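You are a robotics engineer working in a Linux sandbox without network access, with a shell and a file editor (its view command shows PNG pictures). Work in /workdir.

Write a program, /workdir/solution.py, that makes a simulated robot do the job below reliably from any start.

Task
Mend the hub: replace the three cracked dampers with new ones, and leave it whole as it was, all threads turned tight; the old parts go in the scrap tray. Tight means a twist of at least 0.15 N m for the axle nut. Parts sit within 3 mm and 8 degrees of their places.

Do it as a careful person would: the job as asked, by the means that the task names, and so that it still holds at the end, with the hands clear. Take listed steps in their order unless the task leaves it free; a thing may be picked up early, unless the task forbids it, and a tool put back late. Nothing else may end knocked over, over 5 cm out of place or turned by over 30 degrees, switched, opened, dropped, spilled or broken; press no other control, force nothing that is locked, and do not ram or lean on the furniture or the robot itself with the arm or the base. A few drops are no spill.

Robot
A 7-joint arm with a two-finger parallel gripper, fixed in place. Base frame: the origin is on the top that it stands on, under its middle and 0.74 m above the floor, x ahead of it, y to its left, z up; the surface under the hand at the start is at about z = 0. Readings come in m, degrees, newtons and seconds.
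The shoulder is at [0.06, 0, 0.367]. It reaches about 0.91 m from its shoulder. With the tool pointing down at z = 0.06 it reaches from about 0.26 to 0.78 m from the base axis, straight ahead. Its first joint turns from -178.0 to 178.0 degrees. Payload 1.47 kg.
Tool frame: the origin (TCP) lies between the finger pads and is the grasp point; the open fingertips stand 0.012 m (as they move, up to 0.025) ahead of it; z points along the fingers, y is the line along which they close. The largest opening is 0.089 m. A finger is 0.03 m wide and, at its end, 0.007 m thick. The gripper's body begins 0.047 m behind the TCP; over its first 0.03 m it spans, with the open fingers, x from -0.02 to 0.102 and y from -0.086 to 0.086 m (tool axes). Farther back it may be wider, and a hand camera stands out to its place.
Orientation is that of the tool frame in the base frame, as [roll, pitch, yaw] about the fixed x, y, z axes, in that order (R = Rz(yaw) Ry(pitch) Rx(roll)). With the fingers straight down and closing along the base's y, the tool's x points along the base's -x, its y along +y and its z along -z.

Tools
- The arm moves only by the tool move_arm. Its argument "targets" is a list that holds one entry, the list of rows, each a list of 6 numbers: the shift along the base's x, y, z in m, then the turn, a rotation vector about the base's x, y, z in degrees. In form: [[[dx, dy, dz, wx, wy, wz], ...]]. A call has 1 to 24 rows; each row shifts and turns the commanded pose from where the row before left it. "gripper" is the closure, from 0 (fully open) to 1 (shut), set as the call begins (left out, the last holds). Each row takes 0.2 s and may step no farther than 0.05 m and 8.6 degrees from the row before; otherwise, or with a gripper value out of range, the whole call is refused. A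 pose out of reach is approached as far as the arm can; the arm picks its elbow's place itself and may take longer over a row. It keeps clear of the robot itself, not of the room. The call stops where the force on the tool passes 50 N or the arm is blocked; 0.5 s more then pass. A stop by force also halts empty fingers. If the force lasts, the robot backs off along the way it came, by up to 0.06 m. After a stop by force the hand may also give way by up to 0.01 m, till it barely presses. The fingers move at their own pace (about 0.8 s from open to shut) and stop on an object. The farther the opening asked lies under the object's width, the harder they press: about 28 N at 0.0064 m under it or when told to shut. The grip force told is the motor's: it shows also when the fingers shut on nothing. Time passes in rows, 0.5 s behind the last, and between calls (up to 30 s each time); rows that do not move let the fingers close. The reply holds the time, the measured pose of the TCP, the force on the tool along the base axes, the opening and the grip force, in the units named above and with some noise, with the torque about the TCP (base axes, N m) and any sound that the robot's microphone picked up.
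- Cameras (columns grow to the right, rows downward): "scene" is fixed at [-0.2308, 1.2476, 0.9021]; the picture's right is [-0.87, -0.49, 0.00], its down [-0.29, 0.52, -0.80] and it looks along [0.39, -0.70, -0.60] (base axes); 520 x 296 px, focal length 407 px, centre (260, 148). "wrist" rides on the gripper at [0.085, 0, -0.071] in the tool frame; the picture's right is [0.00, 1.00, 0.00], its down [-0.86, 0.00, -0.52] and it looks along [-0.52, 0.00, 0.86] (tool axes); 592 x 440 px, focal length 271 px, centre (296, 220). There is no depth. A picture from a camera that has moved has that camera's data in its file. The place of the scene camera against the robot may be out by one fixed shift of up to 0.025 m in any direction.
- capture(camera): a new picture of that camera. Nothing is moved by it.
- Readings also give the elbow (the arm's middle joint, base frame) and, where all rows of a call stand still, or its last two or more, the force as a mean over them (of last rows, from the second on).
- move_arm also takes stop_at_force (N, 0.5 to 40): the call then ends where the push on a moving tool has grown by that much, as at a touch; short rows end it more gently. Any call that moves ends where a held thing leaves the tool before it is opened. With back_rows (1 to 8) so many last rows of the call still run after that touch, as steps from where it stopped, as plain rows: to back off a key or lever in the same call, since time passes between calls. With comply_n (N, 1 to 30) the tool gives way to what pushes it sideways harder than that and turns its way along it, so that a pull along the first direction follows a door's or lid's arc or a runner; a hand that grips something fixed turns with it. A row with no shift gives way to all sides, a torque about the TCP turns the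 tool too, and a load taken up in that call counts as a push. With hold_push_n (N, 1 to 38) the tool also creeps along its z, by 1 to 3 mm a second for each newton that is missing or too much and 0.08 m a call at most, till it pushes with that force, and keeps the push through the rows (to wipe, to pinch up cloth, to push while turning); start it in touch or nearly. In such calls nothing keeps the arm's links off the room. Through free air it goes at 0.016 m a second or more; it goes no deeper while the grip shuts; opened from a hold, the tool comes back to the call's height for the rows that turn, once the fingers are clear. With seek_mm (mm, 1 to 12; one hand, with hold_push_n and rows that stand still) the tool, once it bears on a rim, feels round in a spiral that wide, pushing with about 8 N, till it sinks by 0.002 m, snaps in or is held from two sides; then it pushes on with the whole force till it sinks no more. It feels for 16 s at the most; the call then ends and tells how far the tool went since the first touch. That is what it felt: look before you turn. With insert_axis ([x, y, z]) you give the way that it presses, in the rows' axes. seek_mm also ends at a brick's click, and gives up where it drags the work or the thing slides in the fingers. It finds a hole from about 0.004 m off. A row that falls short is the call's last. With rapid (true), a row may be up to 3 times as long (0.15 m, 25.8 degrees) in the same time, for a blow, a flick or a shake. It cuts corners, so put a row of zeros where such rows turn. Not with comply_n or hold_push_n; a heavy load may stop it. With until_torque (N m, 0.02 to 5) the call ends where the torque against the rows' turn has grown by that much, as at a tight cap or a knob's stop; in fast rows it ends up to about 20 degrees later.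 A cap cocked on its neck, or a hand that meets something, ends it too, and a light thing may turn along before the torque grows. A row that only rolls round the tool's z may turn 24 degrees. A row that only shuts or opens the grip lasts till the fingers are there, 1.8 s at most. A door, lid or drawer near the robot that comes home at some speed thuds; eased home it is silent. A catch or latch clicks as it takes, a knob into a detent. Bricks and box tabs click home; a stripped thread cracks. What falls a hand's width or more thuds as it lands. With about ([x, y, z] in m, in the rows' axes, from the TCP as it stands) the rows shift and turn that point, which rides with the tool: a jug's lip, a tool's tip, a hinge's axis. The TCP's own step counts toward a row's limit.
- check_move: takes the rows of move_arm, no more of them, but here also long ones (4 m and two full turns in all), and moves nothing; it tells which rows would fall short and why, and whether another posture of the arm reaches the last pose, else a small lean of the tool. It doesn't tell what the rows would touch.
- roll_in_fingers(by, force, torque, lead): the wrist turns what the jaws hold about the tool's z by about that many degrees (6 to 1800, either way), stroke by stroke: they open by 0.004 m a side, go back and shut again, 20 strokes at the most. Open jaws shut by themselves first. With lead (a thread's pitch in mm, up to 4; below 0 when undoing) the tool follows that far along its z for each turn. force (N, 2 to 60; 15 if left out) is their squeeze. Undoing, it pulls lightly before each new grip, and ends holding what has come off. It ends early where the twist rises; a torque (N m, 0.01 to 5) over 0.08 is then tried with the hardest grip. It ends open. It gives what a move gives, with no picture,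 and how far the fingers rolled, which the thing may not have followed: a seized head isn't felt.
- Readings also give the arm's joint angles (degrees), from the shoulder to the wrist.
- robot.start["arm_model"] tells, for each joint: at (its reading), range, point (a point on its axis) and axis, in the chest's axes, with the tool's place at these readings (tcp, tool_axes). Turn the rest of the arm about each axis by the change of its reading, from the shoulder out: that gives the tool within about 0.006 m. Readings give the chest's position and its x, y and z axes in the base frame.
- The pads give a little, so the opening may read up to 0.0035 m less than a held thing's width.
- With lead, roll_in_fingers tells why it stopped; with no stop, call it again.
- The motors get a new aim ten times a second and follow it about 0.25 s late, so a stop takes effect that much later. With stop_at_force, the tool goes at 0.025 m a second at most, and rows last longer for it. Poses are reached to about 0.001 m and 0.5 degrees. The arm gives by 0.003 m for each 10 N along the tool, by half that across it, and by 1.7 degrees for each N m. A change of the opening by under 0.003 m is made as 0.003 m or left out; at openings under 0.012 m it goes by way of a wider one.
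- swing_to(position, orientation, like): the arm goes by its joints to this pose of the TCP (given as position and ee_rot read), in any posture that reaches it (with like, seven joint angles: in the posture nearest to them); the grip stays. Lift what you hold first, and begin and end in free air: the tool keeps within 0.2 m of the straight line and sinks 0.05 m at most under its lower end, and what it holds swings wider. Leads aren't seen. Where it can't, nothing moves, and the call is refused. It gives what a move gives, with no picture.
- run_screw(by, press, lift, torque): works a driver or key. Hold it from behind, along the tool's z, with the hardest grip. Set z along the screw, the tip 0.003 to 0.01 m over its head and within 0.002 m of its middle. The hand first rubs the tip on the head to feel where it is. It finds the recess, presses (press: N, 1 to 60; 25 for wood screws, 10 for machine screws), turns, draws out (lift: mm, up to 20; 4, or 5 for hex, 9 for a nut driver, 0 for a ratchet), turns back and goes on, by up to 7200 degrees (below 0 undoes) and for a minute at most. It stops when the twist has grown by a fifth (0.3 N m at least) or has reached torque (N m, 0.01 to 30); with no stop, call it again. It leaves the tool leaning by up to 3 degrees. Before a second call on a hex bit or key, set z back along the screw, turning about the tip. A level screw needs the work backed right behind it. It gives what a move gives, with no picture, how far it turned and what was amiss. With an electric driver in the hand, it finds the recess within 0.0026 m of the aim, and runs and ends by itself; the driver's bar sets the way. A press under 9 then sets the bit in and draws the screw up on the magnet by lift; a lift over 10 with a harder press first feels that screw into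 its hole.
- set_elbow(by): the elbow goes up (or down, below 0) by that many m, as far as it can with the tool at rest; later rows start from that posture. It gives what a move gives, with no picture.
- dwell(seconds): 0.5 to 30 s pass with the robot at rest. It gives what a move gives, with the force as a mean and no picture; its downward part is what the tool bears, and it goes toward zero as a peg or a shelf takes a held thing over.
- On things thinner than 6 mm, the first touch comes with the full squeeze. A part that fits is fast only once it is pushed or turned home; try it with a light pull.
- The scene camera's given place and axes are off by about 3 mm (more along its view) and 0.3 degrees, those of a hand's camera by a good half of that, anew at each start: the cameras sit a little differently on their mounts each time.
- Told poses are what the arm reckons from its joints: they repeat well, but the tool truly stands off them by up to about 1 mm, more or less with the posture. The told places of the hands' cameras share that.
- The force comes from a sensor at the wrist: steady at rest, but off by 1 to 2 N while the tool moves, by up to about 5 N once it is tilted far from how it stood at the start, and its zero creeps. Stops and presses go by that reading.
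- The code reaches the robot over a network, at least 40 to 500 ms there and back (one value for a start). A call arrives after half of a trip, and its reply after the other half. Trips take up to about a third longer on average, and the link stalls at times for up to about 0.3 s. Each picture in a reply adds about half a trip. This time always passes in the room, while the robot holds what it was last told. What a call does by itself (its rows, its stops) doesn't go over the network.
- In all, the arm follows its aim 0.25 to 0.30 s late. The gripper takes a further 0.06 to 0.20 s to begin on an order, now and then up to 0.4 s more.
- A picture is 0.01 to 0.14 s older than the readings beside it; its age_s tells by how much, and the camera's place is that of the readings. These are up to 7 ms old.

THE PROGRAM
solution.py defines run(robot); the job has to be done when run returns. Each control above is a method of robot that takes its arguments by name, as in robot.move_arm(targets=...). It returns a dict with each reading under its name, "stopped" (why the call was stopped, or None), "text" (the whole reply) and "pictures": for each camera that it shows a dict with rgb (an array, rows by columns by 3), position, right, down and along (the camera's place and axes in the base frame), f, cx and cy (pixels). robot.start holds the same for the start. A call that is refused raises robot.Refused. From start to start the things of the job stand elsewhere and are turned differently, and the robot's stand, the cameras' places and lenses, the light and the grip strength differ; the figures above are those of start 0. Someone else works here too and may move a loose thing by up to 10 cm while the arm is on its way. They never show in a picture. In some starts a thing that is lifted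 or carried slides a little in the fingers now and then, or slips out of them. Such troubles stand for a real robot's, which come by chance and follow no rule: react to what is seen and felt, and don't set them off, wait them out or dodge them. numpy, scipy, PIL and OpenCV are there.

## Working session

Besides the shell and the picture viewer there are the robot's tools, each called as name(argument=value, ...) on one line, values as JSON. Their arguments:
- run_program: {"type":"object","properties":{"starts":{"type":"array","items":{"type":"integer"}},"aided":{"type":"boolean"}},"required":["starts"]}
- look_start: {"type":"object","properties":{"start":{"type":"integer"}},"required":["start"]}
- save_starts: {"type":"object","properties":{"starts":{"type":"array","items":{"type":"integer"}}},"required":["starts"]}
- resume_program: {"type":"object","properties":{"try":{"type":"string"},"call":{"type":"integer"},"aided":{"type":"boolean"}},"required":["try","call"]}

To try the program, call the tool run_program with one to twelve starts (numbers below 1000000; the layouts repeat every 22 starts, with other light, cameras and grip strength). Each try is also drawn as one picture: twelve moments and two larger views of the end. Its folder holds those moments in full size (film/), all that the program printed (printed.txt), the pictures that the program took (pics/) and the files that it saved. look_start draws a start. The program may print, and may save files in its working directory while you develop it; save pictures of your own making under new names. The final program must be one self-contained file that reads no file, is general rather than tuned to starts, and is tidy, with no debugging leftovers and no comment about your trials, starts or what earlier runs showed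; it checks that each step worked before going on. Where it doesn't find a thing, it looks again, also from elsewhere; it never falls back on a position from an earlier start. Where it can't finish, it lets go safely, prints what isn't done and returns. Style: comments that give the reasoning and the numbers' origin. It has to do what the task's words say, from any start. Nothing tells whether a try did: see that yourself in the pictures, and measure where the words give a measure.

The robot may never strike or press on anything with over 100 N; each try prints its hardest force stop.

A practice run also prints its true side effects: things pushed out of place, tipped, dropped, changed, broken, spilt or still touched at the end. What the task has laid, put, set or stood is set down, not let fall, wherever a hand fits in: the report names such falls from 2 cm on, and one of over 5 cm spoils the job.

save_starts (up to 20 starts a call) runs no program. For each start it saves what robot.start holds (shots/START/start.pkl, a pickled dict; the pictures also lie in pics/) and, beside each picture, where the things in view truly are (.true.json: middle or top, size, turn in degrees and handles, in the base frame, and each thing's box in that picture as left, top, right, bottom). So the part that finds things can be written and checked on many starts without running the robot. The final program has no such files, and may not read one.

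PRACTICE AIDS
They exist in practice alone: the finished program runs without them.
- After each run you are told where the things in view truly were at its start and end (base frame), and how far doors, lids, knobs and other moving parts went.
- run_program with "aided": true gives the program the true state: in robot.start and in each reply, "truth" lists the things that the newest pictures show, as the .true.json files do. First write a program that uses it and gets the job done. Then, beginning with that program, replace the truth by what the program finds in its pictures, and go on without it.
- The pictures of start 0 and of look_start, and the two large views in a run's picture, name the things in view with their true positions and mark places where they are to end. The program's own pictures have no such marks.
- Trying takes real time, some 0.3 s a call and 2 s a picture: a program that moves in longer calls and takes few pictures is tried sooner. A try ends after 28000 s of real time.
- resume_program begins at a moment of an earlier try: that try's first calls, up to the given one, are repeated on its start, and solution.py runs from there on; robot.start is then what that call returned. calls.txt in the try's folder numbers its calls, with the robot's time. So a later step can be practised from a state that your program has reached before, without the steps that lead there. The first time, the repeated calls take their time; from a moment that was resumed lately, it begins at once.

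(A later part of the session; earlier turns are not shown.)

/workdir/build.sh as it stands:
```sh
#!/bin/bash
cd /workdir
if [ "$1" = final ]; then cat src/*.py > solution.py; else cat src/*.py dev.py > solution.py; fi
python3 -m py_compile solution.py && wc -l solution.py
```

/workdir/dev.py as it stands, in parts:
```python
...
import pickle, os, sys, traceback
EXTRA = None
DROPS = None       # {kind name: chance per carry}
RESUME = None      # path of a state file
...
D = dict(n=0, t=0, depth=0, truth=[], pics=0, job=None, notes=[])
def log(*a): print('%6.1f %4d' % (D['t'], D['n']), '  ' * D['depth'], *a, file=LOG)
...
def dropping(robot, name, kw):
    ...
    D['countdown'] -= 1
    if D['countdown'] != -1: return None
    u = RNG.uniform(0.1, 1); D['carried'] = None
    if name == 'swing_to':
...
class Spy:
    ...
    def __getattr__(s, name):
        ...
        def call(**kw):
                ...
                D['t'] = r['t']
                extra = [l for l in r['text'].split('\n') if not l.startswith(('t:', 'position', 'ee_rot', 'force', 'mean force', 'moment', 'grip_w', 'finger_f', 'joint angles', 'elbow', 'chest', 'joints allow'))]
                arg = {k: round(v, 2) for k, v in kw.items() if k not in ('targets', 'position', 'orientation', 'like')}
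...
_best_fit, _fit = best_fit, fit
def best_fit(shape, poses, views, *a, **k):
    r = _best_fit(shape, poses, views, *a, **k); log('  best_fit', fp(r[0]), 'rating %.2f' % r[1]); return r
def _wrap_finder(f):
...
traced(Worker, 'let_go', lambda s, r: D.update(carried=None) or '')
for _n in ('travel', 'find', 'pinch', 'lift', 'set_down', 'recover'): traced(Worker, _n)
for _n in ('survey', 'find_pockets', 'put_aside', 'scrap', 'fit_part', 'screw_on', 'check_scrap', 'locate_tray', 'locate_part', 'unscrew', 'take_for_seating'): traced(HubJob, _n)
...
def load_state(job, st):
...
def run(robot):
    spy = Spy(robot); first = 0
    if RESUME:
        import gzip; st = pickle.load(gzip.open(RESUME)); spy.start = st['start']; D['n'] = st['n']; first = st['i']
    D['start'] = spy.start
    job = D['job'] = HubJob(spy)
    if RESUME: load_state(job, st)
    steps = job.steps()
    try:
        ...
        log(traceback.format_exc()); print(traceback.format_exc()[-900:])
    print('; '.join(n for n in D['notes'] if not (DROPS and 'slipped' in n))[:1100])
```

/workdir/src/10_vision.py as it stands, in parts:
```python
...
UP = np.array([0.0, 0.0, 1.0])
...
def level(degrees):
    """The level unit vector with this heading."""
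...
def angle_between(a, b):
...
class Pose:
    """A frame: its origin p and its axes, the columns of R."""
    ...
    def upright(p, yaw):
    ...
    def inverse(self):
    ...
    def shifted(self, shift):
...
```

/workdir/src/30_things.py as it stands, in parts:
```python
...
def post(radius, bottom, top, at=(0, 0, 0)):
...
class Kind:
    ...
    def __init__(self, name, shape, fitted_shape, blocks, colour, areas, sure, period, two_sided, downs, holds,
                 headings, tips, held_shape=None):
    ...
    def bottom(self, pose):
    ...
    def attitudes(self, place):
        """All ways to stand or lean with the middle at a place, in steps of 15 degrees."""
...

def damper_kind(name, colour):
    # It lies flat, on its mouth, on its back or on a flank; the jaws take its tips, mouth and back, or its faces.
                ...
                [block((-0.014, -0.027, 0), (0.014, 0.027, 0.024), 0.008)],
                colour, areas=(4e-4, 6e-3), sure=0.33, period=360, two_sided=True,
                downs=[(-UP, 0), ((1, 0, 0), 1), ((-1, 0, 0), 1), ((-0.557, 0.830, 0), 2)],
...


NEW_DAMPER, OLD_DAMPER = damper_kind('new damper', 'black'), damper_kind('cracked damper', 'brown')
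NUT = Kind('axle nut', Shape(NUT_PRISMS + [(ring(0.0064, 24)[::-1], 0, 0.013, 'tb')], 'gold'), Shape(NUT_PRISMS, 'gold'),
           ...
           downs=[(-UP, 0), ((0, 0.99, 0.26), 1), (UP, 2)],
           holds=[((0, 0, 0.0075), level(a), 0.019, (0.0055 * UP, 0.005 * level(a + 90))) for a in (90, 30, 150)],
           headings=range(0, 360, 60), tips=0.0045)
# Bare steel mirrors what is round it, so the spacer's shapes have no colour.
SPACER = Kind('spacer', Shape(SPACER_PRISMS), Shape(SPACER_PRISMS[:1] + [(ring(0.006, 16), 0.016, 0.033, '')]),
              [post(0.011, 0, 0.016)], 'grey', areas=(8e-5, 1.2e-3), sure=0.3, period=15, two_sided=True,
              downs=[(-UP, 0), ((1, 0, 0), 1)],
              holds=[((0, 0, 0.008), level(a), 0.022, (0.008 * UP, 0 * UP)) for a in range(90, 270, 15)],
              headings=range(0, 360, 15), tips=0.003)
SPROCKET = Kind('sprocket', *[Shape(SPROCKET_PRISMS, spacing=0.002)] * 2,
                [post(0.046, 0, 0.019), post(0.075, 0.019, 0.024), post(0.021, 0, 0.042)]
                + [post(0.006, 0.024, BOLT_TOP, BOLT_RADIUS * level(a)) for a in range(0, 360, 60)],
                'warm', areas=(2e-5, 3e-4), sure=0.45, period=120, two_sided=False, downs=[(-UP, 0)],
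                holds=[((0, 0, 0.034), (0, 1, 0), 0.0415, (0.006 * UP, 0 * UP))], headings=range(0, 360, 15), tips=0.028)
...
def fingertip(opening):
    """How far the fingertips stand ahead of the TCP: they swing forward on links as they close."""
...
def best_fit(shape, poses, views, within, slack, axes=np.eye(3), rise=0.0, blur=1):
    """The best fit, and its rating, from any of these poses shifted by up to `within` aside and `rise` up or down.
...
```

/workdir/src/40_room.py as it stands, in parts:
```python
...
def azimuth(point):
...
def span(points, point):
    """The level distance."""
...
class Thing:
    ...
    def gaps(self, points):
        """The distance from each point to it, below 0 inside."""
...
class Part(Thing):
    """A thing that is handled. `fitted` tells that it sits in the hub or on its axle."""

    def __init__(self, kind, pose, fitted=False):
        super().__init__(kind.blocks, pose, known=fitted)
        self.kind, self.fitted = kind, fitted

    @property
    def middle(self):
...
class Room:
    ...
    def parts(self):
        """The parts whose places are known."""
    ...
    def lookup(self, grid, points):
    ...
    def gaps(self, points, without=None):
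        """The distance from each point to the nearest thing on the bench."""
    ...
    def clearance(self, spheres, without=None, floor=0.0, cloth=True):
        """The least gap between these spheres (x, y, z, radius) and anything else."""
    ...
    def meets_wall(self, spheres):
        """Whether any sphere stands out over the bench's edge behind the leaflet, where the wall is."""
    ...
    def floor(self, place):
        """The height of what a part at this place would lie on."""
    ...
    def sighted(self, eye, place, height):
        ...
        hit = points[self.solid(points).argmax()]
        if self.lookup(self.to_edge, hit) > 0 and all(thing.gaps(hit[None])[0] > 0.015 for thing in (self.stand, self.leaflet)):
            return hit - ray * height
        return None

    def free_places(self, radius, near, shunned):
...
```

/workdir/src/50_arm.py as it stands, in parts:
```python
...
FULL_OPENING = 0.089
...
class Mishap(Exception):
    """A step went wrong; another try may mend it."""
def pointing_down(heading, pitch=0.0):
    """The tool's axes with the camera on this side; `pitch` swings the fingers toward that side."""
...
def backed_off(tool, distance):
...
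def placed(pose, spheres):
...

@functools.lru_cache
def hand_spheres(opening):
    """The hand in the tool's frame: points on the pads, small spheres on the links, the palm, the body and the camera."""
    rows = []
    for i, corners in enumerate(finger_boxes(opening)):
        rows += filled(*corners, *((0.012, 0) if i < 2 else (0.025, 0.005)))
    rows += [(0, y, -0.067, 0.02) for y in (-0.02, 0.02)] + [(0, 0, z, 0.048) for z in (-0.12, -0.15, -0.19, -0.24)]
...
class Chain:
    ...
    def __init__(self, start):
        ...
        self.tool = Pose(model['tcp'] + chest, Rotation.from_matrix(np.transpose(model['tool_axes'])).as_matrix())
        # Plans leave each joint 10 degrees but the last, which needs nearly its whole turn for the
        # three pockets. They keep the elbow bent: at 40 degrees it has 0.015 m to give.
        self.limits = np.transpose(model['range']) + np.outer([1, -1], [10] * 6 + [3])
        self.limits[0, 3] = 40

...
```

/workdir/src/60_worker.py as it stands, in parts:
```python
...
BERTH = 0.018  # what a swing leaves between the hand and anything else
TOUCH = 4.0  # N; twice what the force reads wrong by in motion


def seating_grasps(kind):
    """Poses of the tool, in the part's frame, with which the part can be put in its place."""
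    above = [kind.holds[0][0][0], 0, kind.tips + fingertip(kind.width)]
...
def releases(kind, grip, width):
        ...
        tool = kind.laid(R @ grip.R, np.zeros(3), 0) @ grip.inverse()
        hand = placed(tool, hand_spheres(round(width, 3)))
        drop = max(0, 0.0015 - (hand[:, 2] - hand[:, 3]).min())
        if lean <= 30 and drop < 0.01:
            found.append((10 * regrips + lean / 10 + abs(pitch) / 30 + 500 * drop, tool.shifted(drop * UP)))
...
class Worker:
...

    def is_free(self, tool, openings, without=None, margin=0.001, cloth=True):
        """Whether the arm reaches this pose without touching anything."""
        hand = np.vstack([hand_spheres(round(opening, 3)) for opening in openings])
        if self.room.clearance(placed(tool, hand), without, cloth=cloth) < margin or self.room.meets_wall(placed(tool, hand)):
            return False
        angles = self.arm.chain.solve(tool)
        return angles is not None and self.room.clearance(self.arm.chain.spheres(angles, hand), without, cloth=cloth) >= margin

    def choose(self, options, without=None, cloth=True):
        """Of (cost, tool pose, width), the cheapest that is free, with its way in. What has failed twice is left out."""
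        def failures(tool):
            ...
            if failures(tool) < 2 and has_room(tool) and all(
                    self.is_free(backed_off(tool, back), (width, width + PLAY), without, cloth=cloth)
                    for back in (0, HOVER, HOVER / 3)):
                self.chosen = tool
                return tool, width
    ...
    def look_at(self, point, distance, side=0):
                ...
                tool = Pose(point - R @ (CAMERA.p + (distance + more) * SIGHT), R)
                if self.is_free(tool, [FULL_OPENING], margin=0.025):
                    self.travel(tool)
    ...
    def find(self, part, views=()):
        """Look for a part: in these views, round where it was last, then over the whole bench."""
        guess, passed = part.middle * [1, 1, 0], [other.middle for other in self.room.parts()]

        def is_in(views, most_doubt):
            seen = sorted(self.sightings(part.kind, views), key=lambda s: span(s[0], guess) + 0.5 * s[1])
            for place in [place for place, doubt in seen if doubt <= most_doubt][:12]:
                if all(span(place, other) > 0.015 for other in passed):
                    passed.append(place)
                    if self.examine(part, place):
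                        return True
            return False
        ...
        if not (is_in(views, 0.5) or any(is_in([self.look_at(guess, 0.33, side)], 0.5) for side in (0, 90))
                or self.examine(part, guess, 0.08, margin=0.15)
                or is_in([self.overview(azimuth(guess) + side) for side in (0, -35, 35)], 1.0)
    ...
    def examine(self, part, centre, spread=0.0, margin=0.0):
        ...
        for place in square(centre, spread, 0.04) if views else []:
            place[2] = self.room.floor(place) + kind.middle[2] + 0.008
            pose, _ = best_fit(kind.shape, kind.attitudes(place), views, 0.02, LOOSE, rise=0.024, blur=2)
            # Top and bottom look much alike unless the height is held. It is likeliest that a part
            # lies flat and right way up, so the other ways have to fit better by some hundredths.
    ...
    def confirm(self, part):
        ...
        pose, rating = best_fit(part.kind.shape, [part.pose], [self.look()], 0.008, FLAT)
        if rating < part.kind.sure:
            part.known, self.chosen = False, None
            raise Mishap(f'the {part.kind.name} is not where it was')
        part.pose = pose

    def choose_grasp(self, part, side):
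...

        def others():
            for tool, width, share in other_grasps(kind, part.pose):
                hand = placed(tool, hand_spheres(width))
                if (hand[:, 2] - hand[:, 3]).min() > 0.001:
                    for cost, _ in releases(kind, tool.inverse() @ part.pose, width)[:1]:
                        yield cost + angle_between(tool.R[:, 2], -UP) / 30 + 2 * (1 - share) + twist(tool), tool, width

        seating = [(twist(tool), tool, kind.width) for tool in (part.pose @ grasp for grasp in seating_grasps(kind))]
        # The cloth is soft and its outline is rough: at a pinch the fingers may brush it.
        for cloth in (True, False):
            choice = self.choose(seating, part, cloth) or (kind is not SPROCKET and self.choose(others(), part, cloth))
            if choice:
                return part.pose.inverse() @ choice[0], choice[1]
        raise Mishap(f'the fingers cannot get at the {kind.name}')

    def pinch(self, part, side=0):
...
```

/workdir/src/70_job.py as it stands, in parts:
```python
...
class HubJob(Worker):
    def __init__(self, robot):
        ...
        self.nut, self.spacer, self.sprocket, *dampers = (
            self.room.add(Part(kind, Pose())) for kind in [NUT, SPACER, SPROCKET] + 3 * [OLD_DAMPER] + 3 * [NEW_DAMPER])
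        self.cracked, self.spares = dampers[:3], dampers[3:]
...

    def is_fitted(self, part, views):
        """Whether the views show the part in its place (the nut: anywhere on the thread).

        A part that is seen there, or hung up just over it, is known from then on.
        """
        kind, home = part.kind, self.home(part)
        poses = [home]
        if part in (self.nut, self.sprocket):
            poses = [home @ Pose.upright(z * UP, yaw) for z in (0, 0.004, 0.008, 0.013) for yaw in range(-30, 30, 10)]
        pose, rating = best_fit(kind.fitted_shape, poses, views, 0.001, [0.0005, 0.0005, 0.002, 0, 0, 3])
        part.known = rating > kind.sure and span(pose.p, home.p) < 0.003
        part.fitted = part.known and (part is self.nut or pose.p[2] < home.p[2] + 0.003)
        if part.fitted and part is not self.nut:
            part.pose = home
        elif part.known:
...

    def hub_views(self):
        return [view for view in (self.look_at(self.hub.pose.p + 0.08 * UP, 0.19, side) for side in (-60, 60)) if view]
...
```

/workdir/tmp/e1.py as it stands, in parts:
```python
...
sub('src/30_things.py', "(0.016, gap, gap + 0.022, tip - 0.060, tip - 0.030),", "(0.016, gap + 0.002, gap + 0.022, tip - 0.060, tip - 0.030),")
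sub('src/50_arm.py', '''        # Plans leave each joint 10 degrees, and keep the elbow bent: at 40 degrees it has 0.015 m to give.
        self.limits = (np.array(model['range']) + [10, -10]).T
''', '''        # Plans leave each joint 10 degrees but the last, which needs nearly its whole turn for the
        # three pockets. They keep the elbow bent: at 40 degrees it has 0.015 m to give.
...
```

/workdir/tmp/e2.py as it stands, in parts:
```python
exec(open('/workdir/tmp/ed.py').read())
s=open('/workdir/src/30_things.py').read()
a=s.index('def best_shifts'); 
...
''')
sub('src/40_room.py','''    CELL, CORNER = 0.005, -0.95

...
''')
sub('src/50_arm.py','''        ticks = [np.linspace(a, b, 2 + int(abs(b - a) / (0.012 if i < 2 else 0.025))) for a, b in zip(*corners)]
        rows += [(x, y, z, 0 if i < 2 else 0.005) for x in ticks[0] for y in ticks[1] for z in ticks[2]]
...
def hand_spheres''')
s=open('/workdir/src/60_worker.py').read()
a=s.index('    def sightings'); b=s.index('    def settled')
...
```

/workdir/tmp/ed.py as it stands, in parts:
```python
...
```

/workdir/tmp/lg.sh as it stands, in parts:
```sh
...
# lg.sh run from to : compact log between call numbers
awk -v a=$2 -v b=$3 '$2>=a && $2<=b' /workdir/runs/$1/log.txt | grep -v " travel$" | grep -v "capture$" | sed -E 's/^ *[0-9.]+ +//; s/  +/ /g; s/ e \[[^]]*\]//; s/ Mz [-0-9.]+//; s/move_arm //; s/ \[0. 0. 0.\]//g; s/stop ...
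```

```bash
cd /workdir && cat > tmp/e3.py <<'EOF'
exec(open('/workdir/tmp/ed.py').read())
sub('src/50_arm.py', '''        # Plans leave each joint 10 degrees but the last, which needs nearly its whole turn for the
        # three pockets. They keep the elbow bent: at 40 degrees it has 0.015 m to give.
        self.limits = np.transpose(model['range']) + np.outer([1, -1], [10] * 6 + [3])
''','''        # Plans leave each joint 10 degrees, and keep the elbow bent: at 40 degrees it has 0.015 m to give.
        self.limits = (np.array(model['range']) + [10, -10]).T
''')
sub('src/30_things.py','[post(0.046, 0, 0.019), post(0.075, 0.019, 0.024), post(0.021, 0, 0.042)]','[post(0.075, 0, 0.024), post(0.021, 0, 0.042)]',
'''           holds=[((0, 0, 0.0075), level(a), 0.019, (0.0055 * UP, 0.005 * level(a + 90))) for a in (90, 30, 150)],
''','''           holds=[((0, 0, 0.0075), level(a), 0.019, (0.0055 * UP, 0.005 * level(a + 90))) for a in (90, 30, 150)]
           + [((0, 0, 0.006), level(a), 0.024, (0.006 * UP, 0 * UP)) for a in (0, 60, 120)]
           + [((0, 0, 0.0065), UP, 0.013, (0.008 * level(0), 0.008 * level(90)))],
''','''              holds=[((0, 0, 0.008), level(a), 0.022, (0.008 * UP, 0 * UP)) for a in range(90, 270, 15)],
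''','''              holds=[((0, 0, 0.008), level(a), 0.022, (0.008 * UP, 0 * UP)) for a in range(90, 270, 15)]
              + [((0, 0, 0.008), UP, 0.016, (0.009 * level(0), 0.009 * level(90)))],
''')
sub('src/40_room.py','''        if self.lookup(self.to_edge, hit) > 0 and all(thing.gaps(hit[None])[0] > 0.015 for thing in (self.stand, self.leaflet)):
            return hit - ray * height
        return None
''','''        aloft = hit[2] > 0.03 and min(thing.gaps(hit[None])[0] for thing in (self.stand, self.leaflet)) < 0.015
        return hit - ray * height if self.lookup(self.to_edge, hit) > 0 and not aloft else None
''','''        self.kind, self.fitted = kind, fitted
''','''        self.kind, self.fitted = kind, False
        self.doubted = None  # where it last could not be made out from close by
''','''    def __init__(self, kind, pose, fitted=False):
        super().__init__(kind.blocks, pose, known=fitted)
''','''    def __init__(self, kind):
        super().__init__(kind.blocks, Pose(), known=False)
''')
sub('src/60_worker.py','''        guess, passed = part.middle * [1, 1, 0], [other.middle for other in self.room.parts()]
''','''        guess = np.append(part.middle[:2], self.room.floor(part.middle))
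        passed = [other.middle for other in self.room.parts()]
''','''            for place in [place for place, doubt in seen if doubt <= most_doubt][:12]:
                if all(span(place, other) > 0.015 for other in passed):
                    passed.append(place)
                    if self.examine(part, place):
''','''            for place, doubt in [s for s in seen if s[1] <= most_doubt or span(s[0], guess) < 0.08][:12]:
                if all(span(place, other) > 0.015 for other in passed):
                    passed.append(place)
                    if self.examine(part, place, margin=0.1 * doubt):
''','margin=0.15)','margin=0.1)','''            place[2] = self.room.floor(place) + kind.middle[2] + 0.008
            pose, _ = best_fit(kind.shape, kind.attitudes(place), views, 0.02, LOOSE, rise=0.024, blur=2)
''','''            place[2] = self.room.floor(place) + kind.middle[2]
            pose, _ = best_fit(kind.shape, kind.attitudes(place), views, 0.02, LOOSE, rise=0.03, blur=2)
''','''        if rating < part.kind.sure:
            part.known, self.chosen = False, None
            raise Mishap(f'the {part.kind.name} is not where it was')
        part.pose = pose
''','''        if rating > part.kind.sure:
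            part.pose = pose
        # One that was found again where it could not be made out before merely shows badly from here.
        elif part.doubted is None or span(part.doubted, part.middle) > 0.004:
            part.known, part.doubted, self.chosen = False, part.middle, None
            raise Mishap(f'the {part.kind.name} is not where it was')
''','''        raise Mishap(f'the fingers cannot get at the {kind.name}')
''','''        self.drag_out(part)
        raise Mishap(f'the fingers cannot get at the {kind.name}')

    def drag_out(self, part):
        """Put the shut fingertips on a part that is hemmed in, and draw it to where it has more room."""
        corners, hand = part.pose @ part.kind.shape.corners, hand_spheres(0)
        outline = corners * [1, 1, 0] + corners[:, 2].min() * UP

        def gap(way, height):
            return self.room.gaps(outline + way + height * UP, part).min()

        def is_open(way):
            """Whether the part keeps off its neighbours, and on what bears it."""
            return (all(gap(share * way, 0.01) > min(gap(0, 0.01), 0) - 0.002 for share in (0.2, 0.4, 0.7, 1))
                    and self.room.floor(part.middle + way) > outline[0, 2] - 0.012)

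        ways = filter(is_open, (length * level(heading) for length in (0.02, 0.04, 0.06) for heading in range(0, 360, 15)))
        for way in sorted(ways, key=lambda way: 0.1 * np.linalg.norm(way) - min(gap(way, 0.018), 0.04))[:5]:
            top = Pose(np.append(part.middle[:2], corners[:, 2].max()))
            tools = [(abs(pitch) + abs(side) / 20, top @ Pose(R=pointing_down(azimuth(top.p) + side, pitch))
                      @ Pose(-fingertip(0) * UP)) for pitch in (0, -15, 15) for side in range(-150, 151, 15)]
            choice = self.choose([(cost, tool, 0) for cost, tool in tools if all(
                self.room.clearance(placed(tool.shifted(share * way), hand), part) > 0.001 for share in (0.5, 1))], part)
            if choice:
                part.known = False
                self.travel(choice[0].shifted(0.03 * UP))
                self.arm.shut()
                if self.arm.toward(choice[0].shifted(-0.008 * UP), 0.003, stop_at_force=TOUCH):
                    self.arm.step(way, pace=0.004, stop_at_force=3 * TOUCH)
                return
''')
s=open('/workdir/src/70_job.py').read()
a=s.index('    def is_fitted'); b=s.index('    def hub_views')
s=s[:a]+'''    def is_fitted(self, part, views):
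        """Whether the views show the part in its place (the nut: anywhere on the thread)."""
        kind, home = part.kind, self.home(part)
        poses = [home]
        if part is self.nut:
            poses = [home @ Pose.upright(z * UP, yaw) for z in (0, 0.004, 0.008, 0.013) for yaw in range(-30, 30, 10)]
        pose, rating = best_fit(kind.fitted_shape, poses, views, 0.001, [0.0005, 0.0005, 0.002, 0, 0, 3])
        is_down = part is self.nut or pose.p[2] < home.p[2] + 0.003
        part.known = part.fitted = rating > kind.sure and span(pose.p, home.p) < 0.003 and is_down
        if part.fitted:
            part.pose = Pose([*home.p[:2], max(pose.p[2], home.p[2])], pose.R) if part is self.nut else home
        return part.fitted

'''+s[b:]
s=s.replace('Part(kind, Pose())','Part(kind)')
open('/workdir/src/70_job.py','w').write(s)
sub('dev.py',"    if RESUME: load_state(job, st)\n","    if RESUME:\n        load_state(job, st)\n        if 'joint angles' in robot.start: job.arm.note(robot.start, None)\n        if PREP: PREP(job)\n","EXTRA = None\n","EXTRA = PREP = None\n",
"for _n in ('travel', 'find',","for _n in ('drag_out', 'find',", "'stopped', 'text'" if 0 else "'chest', 'joints allow')","'chest', 'joints allow', 'stops so far')",
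"    r = _best_fit(shape, poses, views, *a, **k); log(","    r = _best_fit(shape, poses, views, *a, **k); (r[1] > 0.25 or 'blur' not in k) and log(",
"D['countdown'] != -1: return None\n","D['countdown'] != -1 or (name == 'move_arm' and job.held.kind is SPROCKET and job.held.kind.bottom(job.arm.pose @ job.grip) < 0.02): return None\n",
"[:1100])","[:700])")
EOF
python3 tmp/e3.py && ./build.sh && grep -h -A2 "is_fitted" runs/02[157]_*/log.txt | grep -v "^--" | paste - - - | sed -E 's/.*is_fitted ([a-z ]+)\t.*rating ([0-9.]+).*= (True|False).*/\1 \3 \2/' | sort | awk '{k=$1" "$(NF-1); a[k]=a[k]" "$NF} END{for(k in a) print k":"a[k]}' | cut -c1-260; sed -n '196,206p' runs/027_start33/calls.txt | cut -c1-70; grep -c . runs/027_start33/calls.txt;  tmp/lg.sh 027_start33 194 200 100 | head -12
```

```text
1885 solution.py
spacer True: 0.48 0.64 0.74 0.75 0.79
new True: 0.67 0.69 0.71 0.73 0.73 0.73 0.74 0.74 0.74 0.75 0.75 0.75 0.75 0.75 0.77 0.78
sprocket True: 0.64 0.69 0.72 0.73 0.75 0.77 0.78 0.79 0.81 0.82
axle True: 0.46 0.47 0.49 0.50 0.51 0.52 0.54 0.55 0.56 0.56 0.56 0.61 0.61 0.62 0.62 0.63 0.65 0.66
new False: 0.28 0.37 0.37 0.38 0.38 0.38 0.38 0.38 0.39
cracked True: 0.53 0.54 0.57 0.58 0.59 0.60 0.62 0.62 0.62 0.62 0.63 0.63 0.64 0.64 0.67 0.67 0.68 0.68 0.68 0.69 0.69 0.70 0.70 0.71 0.72 0.72 0.72 0.72 0.73 0.74 0.77
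cracked False: 0.15 0.16 0.16 0.17 0.17 0.18 0.18 0.18
196 388.9 s move_arm
197 389.9 s move_arm
198 391.3 s move_arm
199 392.7 s swing_to
200 393.2 s capture
201 394.7 s swing_to
202 395.2 s capture
203 397.6 s swing_to
204 398.1 s capture
205 401.8 s swing_to
206 402.3 s capture
224
195 !!!! DROP cracked damper z213 r117
196 . swing_to dq=48 q=[56, -34, 1, 160, 0, 54, -19] -> [214.1 230.8 251.2] F [0.35, -0.01, 0.41] w 
196 MISHAP the part slipped
196 recover
197 . gripper=1.0 d=1x -> [214.1 230.8 251.2] F [0.3, -0.02, 0.41] w 0.0 ff 22.6 
198 . gripper=0.82 d=1x -> [214.1 230.8 251.2] F [0.31, 0.01, 0.43] w 0.0158 ff 0.1 
198 scrap cracked damper
198 locate_tray
199 . swing_to dq=0 q=[44, -45, 0, 164, 0, 61, -1] -> [234.6 170.1 268.3] F [0.4, 0.4, 0.2] w 0.0158
200 find_tray (209.0 143.6 0.0 | y87.6 t0.0) score 1.65
200 locate_part cracked damper
200 find cracked damper
```

```bash
cd /workdir && python3 - <<'EOF'
exec(open('/workdir/tmp/ed.py').read())
sub('src/30_things.py','def damper_kind(name, colour):','def damper_kind(name, colour, sure):','sure=0.33,','sure=sure,',"damper_kind('new damper', 'black'), damper_kind('cracked damper', 'brown')","damper_kind('new damper', 'black', 0.45), damper_kind('cracked damper', 'brown', 0.33)")
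EOF
./build.sh; cat > devcfg.py <<'EOF'
RESUME='/workdir/runs/027_start33/state10.pk'
STOP_AFTER=11
def PREP(job):
    p=job.cracked[1]; p.known=p.fitted=False; p.pose=Pose(job.arm.pose.p)
EOF
```

```text
1885 solution.py
```

resume_program(try="027_start33", call=198, aided=true)

```text
start 33: the program ran to its end; ended at 494 s after 28 calls; force stops 0; side effects: hub old1 was dropped, not set down; picture: runs/028_start33/film.png
truly, at the start (base frame, m): rear hub middle [0.26, 0.339, 0.066], turned -95.0 degrees; rear sprocket middle [0.26, 0.339, 0.077], turned -5.0 degrees; spacer collar middle [0.26, 0.339, 0.106], turned -95.0 degrees; new damper middle [0.243, 0.556, 0.021], turned 117.0 degrees; new damper middle [0.23, 0.627, 0.021], turned 53.0 degrees; new damper middle [0.296, 0.486, 0.021], turned -177.0 degrees; axle nut middle [0.26, 0.339, 0.12], turned -95.0 degrees; hub scrap top [0.209, 0.144, 0.004], turned -93.0 degrees; leaflet middle [0.513, 0.331, 0.133], turned -88.0 degrees; scrap tray middle [0.209, 0.144, 0.018], turned -93.0 degrees
truly, at the end (base frame, m): rear hub middle [0.26, 0.339, 0.066], turned -95.0 degrees; rear sprocket middle [0.01, 0.535, 0.021], turned 36.0 degrees; spacer collar middle [0.354, 0.225, 0.008], turned -91.0 degrees; new damper middle [0.243, 0.556, 0.021], turned 117.0 degrees; new damper middle [0.23, 0.627, 0.021], turned 53.0 degrees; new damper middle [0.296, 0.486, 0.021], turned -177.0 degrees; axle nut middle [0.101, 0.34, 0.007], turned 23.0 degrees; cracked damper middle [0.234, 0.205, 0.016], turned 80.0 degrees; cracked damper middle [0.228, 0.26, 0.012], turned -95.0 degrees; cracked damper middle [0.238, 0.308, 0.058], turned -125.0 degrees; hub scrap top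 [0.209, 0.143, 0.004], turned -93.0 degrees; scrap tray middle [0.209, 0.143, 0.018], turned -93.0 degrees; leaflet middle [0.513, 0.331, 0.133], turned -88.0 degrees
STOPPED at step 10 put a cracked damper in the tray : the fingers cannot get at the cracked damper
402s #190 choose_grasp: the fingers cannot get at the cracked damper; 420s #193 choose_grasp: the fingers cannot get at the cracked damper; 428s #195 choose_grasp: the fingers cannot get at the cracked damper; 437s #197 choose_grasp: the fingers cannot get at the cracked damper; 445s #199 choose_grasp: the fingers cannot get at the cracked damper; 454s #201 choose_grasp: the fingers cannot get at the cracked damper; 462s #203 choose_grasp: the fingers cannot get at the cracked damper; 470s #205 choose_grasp: the fingers cannot get at the cracked damper; 478s #207 choose_grasp: the fingers cannot get at the cracked damper; 486s #209 choose_grasp: the fingers cannot get at the cracked damper
```

```bash
cd /workdir && cat > tmp/t16.py <<'EOF'
exec(open('/workdir/tmp/lib.py').read())
job=JOB('028_start33',99); part=job.cracked[1]; self=job
print(part.pose.p,part.pose.yaw,part.known,job.hub.pose.p,job.tray.pose.p,job.tray.pose.yaw)
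corners, hand = part.pose @ part.kind.shape.corners, hand_spheres(0)
outline = corners * [1, 1, 0] + corners[:, 2].min() * UP
def gap(way, height): return self.room.gaps(outline + way + height * UP, part).min()
print('now',gap(0,0.01),[round(t.gaps(outline+0.01*UP).min(),4) for t in (job.hub,job.tray)])
for h in range(0,360,15): print(h,[round(1000*gap(l*level(h),0.01)) for l in (0.008,0.016,0.028,0.04,0.06)],end='; ')
top = Pose(np.append(part.middle[:2], corners[:, 2].max()))
print()
for pitch in (0,-15,15): print([round(1000*self.room.clearance(placed(top @ Pose(R=pointing_down(azimuth(top.p) + side, pitch))@ Pose(-fingertip(0) * UP),hand),part)) for side in range(-150,151,15)])
vs=sorted(glob.glob(RUN('028_start33')+'/v*.pkl'))[-2:]
tile([draw(LV('028_start33',int(f[-8:-4])),[(part.kind.shape,part.pose)],1.5,450) for f in vs],2)
EOF
python3 tmp/t16.py
```

```text
[0.22722662 0.26026515 0.        ] -95.29168010992495 True [0.25900948 0.3386072  0.        ] [0.21045536 0.14657555 0.        ] 86.4
now -0.0026261184844662 [np.float64(0.002), np.float64(-0.0026)]
0 [-2, -2, -2, -3, 0]; 15 [-2, -5, -9, -10, -10]; 30 [-3, -8, -10, -10, -10]; 45 [-5, -10, -10, -10, -10]; 60 [-6, -10, -10, -10, -10]; 75 [-6, -10, -10, -10, -10]; 90 [-6, -10, -10, -10, -10]; 105 [-5, -10, -10, -10, -10]; 120 [-3, -8, -10, -10, -10]; 135 [-2, -4, -7, -7, -1]; 150 [0, 0, 1, 2, 2]; 165 [-1, 1, 2, 2, 9]; 180 [-3, -4, -4, -5, -5]; 195 [-5, -5, -5, -3, -2]; 210 [-5, -5, 0, -1, -3]; 225 [-4, -3, 0, -5, -4]; 240 [-4, -1, -4, -6, -5]; 255 [-5, 0, -4, -6, -6]; 270 [-5, 1, -4, -6, -6]; 285 [-4, 0, -5, -6, -6]; 300 [-4, -2, -2, -6, -6]; 315 [-5, -5, 3, -5, -6]; 330 [-5, -4, -3, 1, -5]; 345 [-4, -5, -5, -5, -3]; 
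[-4, -4, -6, -5, -5, -2, -4, -6, -5, -19, -23, -25, -28, -6, -6, -5, -5, -2, -6, -7, -6]
[-5, -5, -4, -4, -4, -6, -6, -9, -10, -8, -19, -25, -7, -10, -10, -7, -6, -2, -16, -33, -33]
[-7, -10, -10, -7, -6, -2, -2, -3, -5, -7, -4, -5, -6, -5, -4, -4, -4, -6, -6, -9, -10]
```

View /workdir/tmp/a.png

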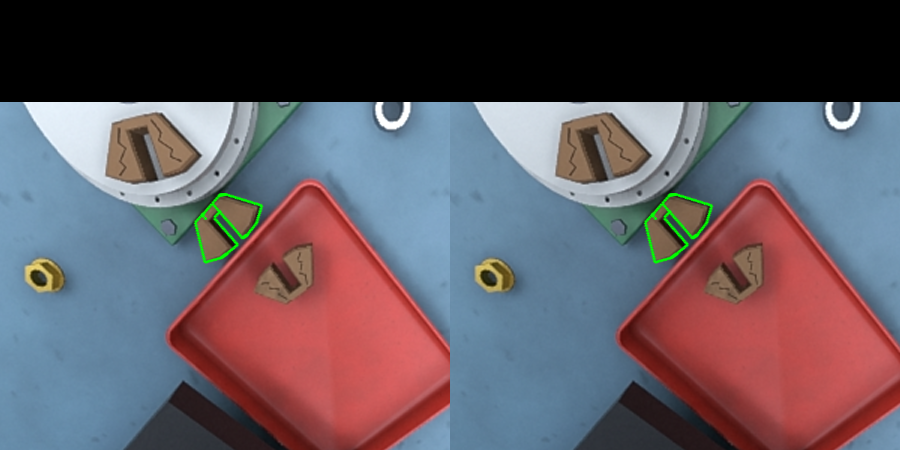

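```bash
cd /workdir && cat > tmp/e4.py <<'EOF'
exec(open('/workdir/tmp/ed.py').read())
sub('src/60_worker.py','''    def is_free(self, tool, openings, without=None, margin=0.001, cloth=True):
        """Whether the arm reaches this pose without touching anything."""
        hand = np.vstack([hand_spheres(round(opening, 3)) for opening in openings])
        if self.room.clearance(placed(tool, hand), without, cloth=cloth) < margin or self.room.meets_wall(placed(tool, hand)):
            return False
        angles = self.arm.chain.solve(tool)
        return angles is not None and self.room.clearance(self.arm.chain.spheres(angles, hand), without, cloth=cloth) >= margin

    def choose(self, options, without=None, cloth=True):
''','''    def is_free(self, tool, openings, margin, without=None):
        """Whether the arm reaches this pose, and keeps the margin there."""
        def is_clear(spheres):
            return self.room.clearance(spheres, without, cloth=margin > 0) >= margin and not self.room.meets_wall(spheres)

        hand = np.vstack([hand_spheres(round(opening, 3)) for opening in openings])
        angles = self.arm.chain.solve(tool) if is_clear(placed(tool, hand)) else None
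        return angles is not None and is_clear(self.arm.chain.spheres(angles, hand))

    def choose(self, options, margin=MARGINS[0], without=None):
''','''                    self.is_free(backed_off(tool, back), (width, width + PLAY), without, cloth=cloth)
                    for back in (0, HOVER, HOVER / 3)):
''','''                    self.is_free(backed_off(tool, back), (width, width + PLAY), least, without)
                    for back, least in ((0, margin), (HOVER, max(margin, 0)), (HOVER / 3, margin))):
''','[FULL_OPENING], margin=0.025)','[FULL_OPENING], 0.025)','''        def others():
            for tool, width, share in other_grasps(kind, part.pose):
                hand = placed(tool, hand_spheres(width))
                if (hand[:, 2] - hand[:, 3]).min() > 0.001:
                    for cost, _ in releases(kind, tool.inverse() @ part.pose, width)[:1]:
                        yield cost + angle_between(tool.R[:, 2], -UP) / 30 + 2 * (1 - share) + twist(tool), tool, width
''','''        @functools.lru_cache
        def others():
            return [(cost + angle_between(tool.R[:, 2], -UP) / 30 + 2 * (1 - share) + twist(tool), tool, width)
                    for tool, width, share in other_grasps(kind, part.pose) if lowest_point(tool, width) > 0.001
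                    for cost, _ in releases(kind, tool.inverse() @ part.pose, width)[:1]]
''','''        # The cloth is soft and its outline is rough: at a pinch the fingers may brush it.
        for cloth in (True, False):
            choice = self.choose(seating, part, cloth) or (kind is not SPROCKET and self.choose(others(), part, cloth))
''','''        for margin in MARGINS:
            choice = self.choose(seating, margin, part) or (kind is not SPROCKET and self.choose(others(), margin, part))
''','''        hand = placed(tool, hand_spheres(round(width, 3)))
        drop = max(0, 0.0015 - (hand[:, 2] - hand[:, 3]).min())
''','''        drop = max(0, 0.0015 - lowest_point(tool, width))
''','''def seating_grasps(kind):
''','''def lowest_point(tool, opening):
    hand = placed(tool, hand_spheres(round(opening, 3)))
    return (hand[:, 2] - hand[:, 3]).min()


def seating_grasps(kind):
''','''TOUCH = 4.0''','''# What the fingers leave on their way in, by choice and at a pinch. From 0 down they may brush the
# cloth, and use up the padding in the models of hand and things: that way ends at any touch.
MARGINS = (0.001, 0.0, -0.002, -0.004)
TOUCH = 4.0''','''            choice = self.choose([(cost, tool, 0) for cost, tool in tools if all(
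                self.room.clearance(placed(tool.shifted(share * way), hand), part) > 0.001 for share in (0.5, 1))], part)
''','''            choice = self.choose([(cost, tool, 0) for cost, tool in tools if all(
                self.room.clearance(placed(tool.shifted(share * way), hand), part) > MARGINS[-1] for share in (0.5, 1))],
                MARGINS[-1], part)
''')
EOF
python3 tmp/e4.py && ./build.sh && cat > tmp/t17.py <<'EOF'
exec(open('/workdir/tmp/lib.py').read())
job=JOB('028_start33',99); part=job.cracked[1]; job.drag_out=lambda p:print('drag')
ch=job.choose
def c(o,m,w): r=ch(o,m,w); print(m,len(o),bool(r)); return r
job.choose=c
g,w=job.choose_grasp(part,0); t=part.pose@g; print(g.p,w,t.tilt,t.yaw)
EOF
python3 tmp/t17.py 2>&1 | tail -12; nohup nice python3 tmp/nograsp.py 1 210 > tmp/nograsp.txt 2>&1 &
```

```text
1892 solution.py
0.001 1 False
0.001 1418 False
0.0 1 False
0.0 1418 False
-0.002 1 False
-0.002 1418 False
-0.004 1 True
[ 0.0075 -0.      0.038 ] 0.053 180.0 -95.29168010992495
```

```bash
cd /workdir && cat > devcfg.py <<'EOF'
RESUME='/workdir/runs/027_start33/state10.pk'
STOP_AFTER=11
def PREP(job):
    p=job.cracked[1]; p.known=p.fitted=False; p.pose=Pose(job.arm.pose.p)
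    def once(part, side):
        del job.choose_grasp
        job.drag_out(part); raise Mishap('forced drag')
    job.choose_grasp=once
EOF
```

```text
(no output)
```

resume_program(try="027_start33", call=198, aided=true)

```text
start 33: the program ran to its end; ended at 788 s after 159 calls; force stops 0; side effects: hub old1 was dropped, not set down; picture: runs/029_start33/film.png
truly, at the start (base frame, m): rear hub middle [0.26, 0.339, 0.066], turned -95.0 degrees; rear sprocket middle [0.26, 0.339, 0.077], turned -5.0 degrees; spacer collar middle [0.26, 0.339, 0.106], turned -95.0 degrees; new damper middle [0.243, 0.556, 0.021], turned 117.0 degrees; new damper middle [0.23, 0.627, 0.021], turned 53.0 degrees; new damper middle [0.296, 0.486, 0.021], turned -177.0 degrees; axle nut middle [0.26, 0.339, 0.12], turned -95.0 degrees; hub scrap top [0.209, 0.144, 0.004], turned -93.0 degrees; leaflet middle [0.513, 0.331, 0.133], turned -88.0 degrees; scrap tray middle [0.209, 0.144, 0.018], turned -93.0 degrees
truly, at the end (base frame, m): rear hub middle [0.26, 0.339, 0.066], turned -95.0 degrees; rear sprocket middle [0.01, 0.535, 0.021], turned 36.0 degrees; spacer collar middle [0.354, 0.225, 0.008], turned -91.0 degrees; new damper middle [0.243, 0.556, 0.021], turned 117.0 degrees; new damper middle [0.23, 0.627, 0.021], turned 53.0 degrees; new damper middle [0.296, 0.486, 0.021], turned -177.0 degrees; axle nut middle [0.101, 0.34, 0.007], turned 23.0 degrees; cracked damper middle [0.235, 0.205, 0.016], turned 80.0 degrees; cracked damper middle [0.227, 0.26, 0.012], turned -92.0 degrees; cracked damper middle [0.238, 0.308, 0.058], turned -125.0 degrees; hub scrap top [0.209, 0.143, 0.004], turned -93.0 degrees; scrap tray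 middle [0.209, 0.143, 0.018], turned -93.0 degrees; leaflet middle [0.513, 0.331, 0.133], turned -88.0 degrees; parts board middle [0.243, 0.566, 0.005], turned -83.0 degrees
STOPPED at step 10 put a cracked damper in the tray : the jaws missed the cracked damper
425s #195 pinch: forced drag; 464s #210 confirm: the cracked damper is not where it was; 504s #225 pinch: the jaws missed the cracked damper; 546s #241 pinch: the jaws missed the cracked damper; 585s #258 pinch: the jaws missed the cracked damper; 625s #274 pinch: the jaws missed the cracked damper; 666s #290 pinch: the jaws missed the cracked damper; 706s #306 pinch: the jaws missed the cracked damper; 744s #323 pinch: the jaws missed the cracked damper; 784s #339 pinch: the jaws missed the cracked damper
```

```bash
cd /workdir && grep -A26 "drag_out" runs/029_start33/log.txt | grep -v "capture\|best_fit" | sed -E 's/^ *[0-9.]+ +//; s/  +/ /g; s/ e \[[^]]*\]//; s/move_arm //' | cut -c1-150 | head -22; grep "swing_to\|REF" runs/029_start33/log.txt | tail -5 | sed -E 's/  +/ /g' | cut -c1-110
```

```text
190 drag_out cracked damper
191 . swing_to dq=14 q=[44, -1, 14, 162, 0, 19, 150] -> [226.9 260.5 115.6] F [0.4, 0.2, 0.2] Mz 0.01 w 0.0158 ff 0.1 
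192 . d=2x [ 0. 0. -37.] [0. 0. 0.] -> [227.6 260.4 77.7] F [0.2, 0.6, 0.5] Mz 0.02 w 0.0158 ff 0.1 
193 . gripper=1.0 d=1x [0. 0. 0.] [0. 0. 0.] -> [227.5 260.1 77.8] F [0.12, 0.26, 0.35] Mz 0.02 w 0.0 ff 22.2 
194 . stop_at_force=4.0 d=13x [ 0. 0. -38.] [0. 0. 0.] -> [227.3 259.8 48.4] F [0.0, -0.3, 1.6] Mz 0.02 w 0.0 ff 21.6 stopped in row 12: TOUCH as was 
195 . stop_at_force=12.0 d=10x [-38.6 10.4 0. ] [0. 0. 0.] -> [188.3 270.2 48.3] F [0.6, -0.3, 0.0] Mz 0.02 w 0.0 ff 22.4 
195 MISHAP forced drag
195 recover
196 . gripper=0.82 d=1x [0. 0. 0.] [0. 0. 0.] -> [188.4 270.4 48.5] F [0.25, 0.08, 0.4] Mz 0.01 w 0.0158 ff 0.0 
197 . d=2x [ 0. 0. 30.] [0. 0. 0.] -> [188.2 270. 77.9] F [0.2, 0.3, 0.0] Mz 0.02 w 0.0158 ff 0.0 
197 scrap cracked damper
197 locate_tray
198 . d=1x [ 0. 0. 21.6] [0. 0. 0.] -> [189. 270.1 99.6] F [-0.1, 0.3, -0.2] Mz 0.02 w 0.0158 ff 0.1 
199 . swing_to dq=0 q=[44, -45, 0, 164, 0, 61, 0] -> [234.6 170.6 268.8] F [0.4, 0.0, 0.1] Mz 0.01 w 0.0158 ff 0.0 
200 find_tray (209.0 143.6 0.0 | y88.1 t0.0) score 1.65
200 locate_part cracked damper
200 find cracked damper
201 . swing_to dq=1 q=[56, -19, 2, 152, 1, 48, 0] -> [239.9 280.7 240.2] F [0.4, 0.2, -0.1] Mz 0.03 w 0.0158 ff 0.1 
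202 examine cracked damper [0.213 0.257 0.012]
203 . swing_to dq=3 q=[59, -8, 4, 165, 2, 22, 62] -> [193.6 257.9 129.7] F [0.4, 0.2, 0.2] Mz 0.02 w 0.0158 ff 0.0 
205 . swing_to dq=0 q=[55, -8, 1, 165, 1, 22, -64] -> [222.1 240.1 129.7] F [0.2, 0.3, 0.0] Mz 0.01 w 0.0158 ff 0.1 
206 = True (225.9 260.1 0.0 | y-91.8 t0.0) TRUTH d=[-1.1 0.1 -0.1] yaw -92.0 tilt 180
 749.2 326 . swing_to dq=0 q=[44, -45, 1, 164, 1, 61, 0] -> [234.9 170.6 269.3] e [0.2 0.4 0.5] F [0.5, 0.2, 0
 751.3 328 . swing_to dq=1 q=[56, -19, 2, 152, 1, 48, 0] -> [239.1 280.8 240.2] e [ 0.1 -0. -0.3] F [0.7, -0.4
 754.3 330 . swing_to dq=5 q=[58, -8, 6, 165, 2, 22, 62] -> [193.9 257.6 129.8] e [0.3 0. 0.2] F [0.3, -0.1, 0
 758.4 332 . swing_to dq=3 q=[59, -8, -4, 165, -1, 22, -62] -> [222. 240.9 129.8] e [0.1 0.1 0.2] F [0.4, 0.0,
 777.5 334 . swing_to dq=6 q=[51, -5, 7, 162, 1, 23, 149] -> [225.9 256.7 130.1] e [-0.1 0.2 0.1] F [0.5, -0.1
```

```bash
cd /workdir && tmp/lg.sh 029_start33 221 225 135 | grep -v best_fit | head -12;  tmp/lg.sh 029_start33 238 341 120 | grep -B1 "MISHAP" | grep -v "MISHAP\|^--" | head -8; grep -A1 choose_grasp runs/029_start33/log.txt | grep "= " | sed -E 's/  +/ /g' | cut -c1-70; grep -c NONE tmp/nograsp.txt; grep -c Error tmp/nograsp.txt; wc -l tmp/nograsp.txt; tail -3 tmp/nograsp.txt | cut -c1-200
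```

```text
221 . d=1x [ 0. 0. -17.7] -> [224.7 244.3 92.4] F [0.4, -0.4, 0.4] w 0.0683 ff 0.1 
222 . gripper=0.22 d=1x -> [224.8 244.5 92.8] F [0.34, -0.21, 0.52] w 0.0683 ff 0.1 
222 confirm cracked damper
223 = (226.1 260.0 0.0 | y-92.3 t0.0) TRUTH d=[-0.9 -0. -0.1] yaw -92.0 tilt 180
224 . saf=4.0 d=5x [ 0. 0. -25.] -> [225.3 244.8 67.1] F [0.1, 0.1, 0.0] w 0.0683 ff 0.0 
225 . saf=4.0 d=9x [ 0. 0. -35.] -> [225.6 244.6 54.1] F [-0.3, 0.1, 1.9] w 0.0683 ff 0.1 stopped in row 6: TOUCH as was asked; the com
225 MISHAP the jaws missed the cracked damper
225 recover
241 . saf=4.0 d=9x [ 0. 0. -35.] -> [225.7 244.9 54. ] F [0.3, -0.2, 2.1] w 0.0683 ff 0.7 stopped in row 6: TOUCH as was
258 . saf=4.0 d=9x [ 0.3 6.1 -34.5] -> [225. 238. 54.1] F [-0.4, -0.8, 2.2] w 0.0683 ff 0.5 stopped in row 5: TOUCH as w
274 . saf=4.0 d=9x [ 0. 0. -35.] -> [225.5 252.8 54. ] F [0.5, -0.1, 1.6] w 0.0683 ff 0.4 stopped in row 3: TOUCH as was
290 . saf=4.0 d=9x [ 0. 0. -35.] -> [225.2 252. 53.8] F [0.6, 0.4, 1.4] w 0.0683 ff 0.3 stopped in row 7: TOUCH as was a
306 . saf=4.0 d=9x [ 0. 0. -35.] -> [225.4 252.7 53.8] F [0.4, 0.3, 1.7] w 0.0683 ff 0.2 stopped in row 3: TOUCH as was 
323 . saf=4.0 d=9x [ 0.3 6. -34.5] -> [225.3 238.5 54.1] F [0.1, -0.6, 2.3] w 0.0683 ff 0.0 stopped in row 4: TOUCH as w
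339 . saf=4.0 d=9x [ 0. 0. -35.] -> [226.3 256.9 53.8] F [0.8, 0.3, 1.3] w 0.0683 ff 0.4 stopped in row 6: TOUCH as was 
 441.8 206 = (7.5 0.0 38.0 | y-0.0 t180.0) w 0.053
 479.5 219 = (15.5 0.0 32.3 | y0.0 t180.0) w 0.053
 519.9 235 = (15.5 0.0 32.3 | y-0.0 t180.0) w 0.053
 561.0 251 = (18.6 -0.0 28.6 | y180.0 t170.0) w 0.053
 599.2 268 = (7.5 0.0 24.3 | y-0.0 t180.0) w 0.053
 640.1 284 = (7.5 0.0 38.0 | y0.0 t180.0) w 0.053
 681.3 300 = (7.5 0.0 24.3 | y-0.0 t180.0) w 0.053
 721.3 316 = (18.6 0.0 28.6 | y180.0 t170.0) w 0.053
 758.4 333 = (3.5 0.0 34.3 | y-0.0 t180.0) w 0.053
0
1
34 tmp/nograsp.txt
    reply = self.robot.swing_to(position=goal.p.tolist(), orientation=orientation.tolist(), like=angles.tolist())
            ^^^^^^^^^^^^^^^^^^^
AttributeError: 'Fake' object has no attribute 'swing_to'
```

```bash
cd /workdir && cat > devcfg.py <<'EOF'
RESUME='/workdir/runs/027_start33/state10.pk'
def EXTRA(job):
    arm=job.arm; p=job.cracked[1]; p.known=p.fitted=False
    at=np.array([0.228,0.261,0.024])
    for f,way in ((5,[-0.03,0.003,0]),(12,[-0.03,0.003,0])):
        job.travel(Pose(at+(0.0243+0.03)*UP,pointing_down(-85)))
        arm.shut(); arm.step(-0.04*UP,pace=0.003,stop_at_force=4)
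        arm.step(hold_push_n=f)
        for i in range(3): arm.step(np.array(way)/3,pace=0.003,hold_push_n=f)
        arm.step(0.08*UP); job.look()
        c=min([t['centre'] for t in D['truth'] if t['name']=='cracked damper'],key=lambda c:span(np.array(c),at)); log(c); at[:2]=c[:2]
EOF
```

```text
(no output)
```

resume_program(try="027_start33", call=198, aided=true)

```text
start 33: the program ran to its end; ended at 424 s after 20 calls; force stops 1, the hardest at 50 N; side effects: hub old1 was dropped, not set down; picture: runs/030_start33/film.png
truly, at the start (base frame, m): rear hub middle [0.26, 0.339, 0.066], turned -95.0 degrees; rear sprocket middle [0.26, 0.339, 0.077], turned -5.0 degrees; spacer collar middle [0.26, 0.339, 0.106], turned -95.0 degrees; new damper middle [0.243, 0.556, 0.021], turned 117.0 degrees; new damper middle [0.23, 0.627, 0.021], turned 53.0 degrees; new damper middle [0.296, 0.486, 0.021], turned -177.0 degrees; axle nut middle [0.26, 0.339, 0.12], turned -95.0 degrees; hub scrap top [0.209, 0.144, 0.004], turned -93.0 degrees; leaflet middle [0.513, 0.331, 0.133], turned -88.0 degrees; scrap tray middle [0.209, 0.144, 0.018], turned -93.0 degrees
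truly, at the end (base frame, m): rear hub middle [0.26, 0.339, 0.066], turned -95.0 degrees; rear sprocket middle [0.01, 0.535, 0.021], turned 36.0 degrees; spacer collar middle [0.354, 0.225, 0.008], turned -91.0 degrees; new damper middle [0.243, 0.556, 0.021], turned 117.0 degrees; new damper middle [0.23, 0.627, 0.021], turned 53.0 degrees; new damper middle [0.296, 0.486, 0.021], turned -177.0 degrees; axle nut middle [0.101, 0.34, 0.007], turned 23.0 degrees; cracked damper middle [0.234, 0.205, 0.016], turned 80.0 degrees; cracked damper middle [0.206, 0.262, 0.012], turned -96.0 degrees; cracked damper middle [0.238, 0.308, 0.058], turned -125.0 degrees; hub scrap top [0.209, 0.143, 0.004], turned -93.0 degrees; scrap tray middle [0.209, 0.143, 0.018], turned -93.0 degrees; leaflet middle [0.513, 0.331, 0.133], turned -88.0 degrees; parts board middle [0.243, 0.566, 0.005], turned -83.0 degrees
```

```bash
cd /workdir && tmp/lg.sh 030_start33 0 999 105 | grep -v swing
```

```text
184 . d=2x [ 0. 0. -36.7] -> [227.8 261. 78.6] F [0.2, 0.1, 0.4] w 0.0158 ff 0.0 
185 . gripper=1.0 d=1x -> [227.5 260.9 78.5] F [0.22, 0.17, 0.33] w 0.0 ff 22.3 
186 . saf=4 d=14x [ 0. 0. -40.] -> [227.8 261.6 48.2] F [0.0, -0.5, 1.8] w 0.0 ff 21.6 stopped in row 13:
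187 . hold_push_n=5 d=1x -> [227.8 261.6 48.1] F [-0.2, -0.9, 3.6] w 0.0 ff 22.3 
188 . hold_push_n=5 d=4x [-10. 1. 0.] -> [219.4 262.9 48.1] F [3.2, 0.2, 4.0] w 0.0 ff 22.2 
189 . hold_push_n=5 d=4x [-10. 1. 0.] -> [209.6 263.9 47.9] F [3.7, 0.3, 6.1] w 0.0 ff 22.6 
190 . hold_push_n=5 d=4x [-10. 1. 0.] -> [196.8 263.7 47.9] F [-0.5, -1.4, 4.8] w 0.0 ff 22.3 
191 . d=2x [ 0. 0. 80.] -> [197.7 263.7 126.3] F [0.3, 0.0, 0.2] w 0.0 ff 23.0 
192 [0.213, 0.263, 0.012]
194 . d=1x [ 0. 0. -26.7] -> [212.5 263.2 78.8] F [0.4, -0.4, 0.3] w 0.0 ff 22.8 
195 . gripper=1.0 d=1x -> [212.3 262.9 78.9] F [0.39, -0.14, 0.48] w 0.0 ff 22.0 
196 . saf=4 d=14x [ 0. 0. -40.] -> [213. 264.5 48.1] F [0.0, -0.5, 1.5] w 0.0 ff 22.4 stopped in row 13: 
197 . hold_push_n=12 d=1x -> [212.9 264.2 47.7] F [-0.3, -0.3, 7.8] w 0.0 ff 22.6 
198 . hold_push_n=12 d=4x [-10. 1. 0.] -> [208.4 265.8 48.1] F [8.7, -2.4, 12.3] w 0.0 ff 21.9 
199 . hold_push_n=12 d=4x [-10. 1. 0.] -> [196.9 265.6 47.8] F [0.6, -0.1, 3.2] w 0.0 ff 21.9 stopped in 
200 . hold_push_n=12 d=4x [-10. 1. 0.] -> [191.2 267.4 47.8] F [6.8, -2.3, 11.7] w 0.0 ff 21.8 
201 . d=2x [ 0. 0. 80.] -> [187.5 265.5 124.1] F [0.2, 0.6, 0.1] w 0.0 ff 22.8 
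202 [0.206, 0.262, 0.012]
```

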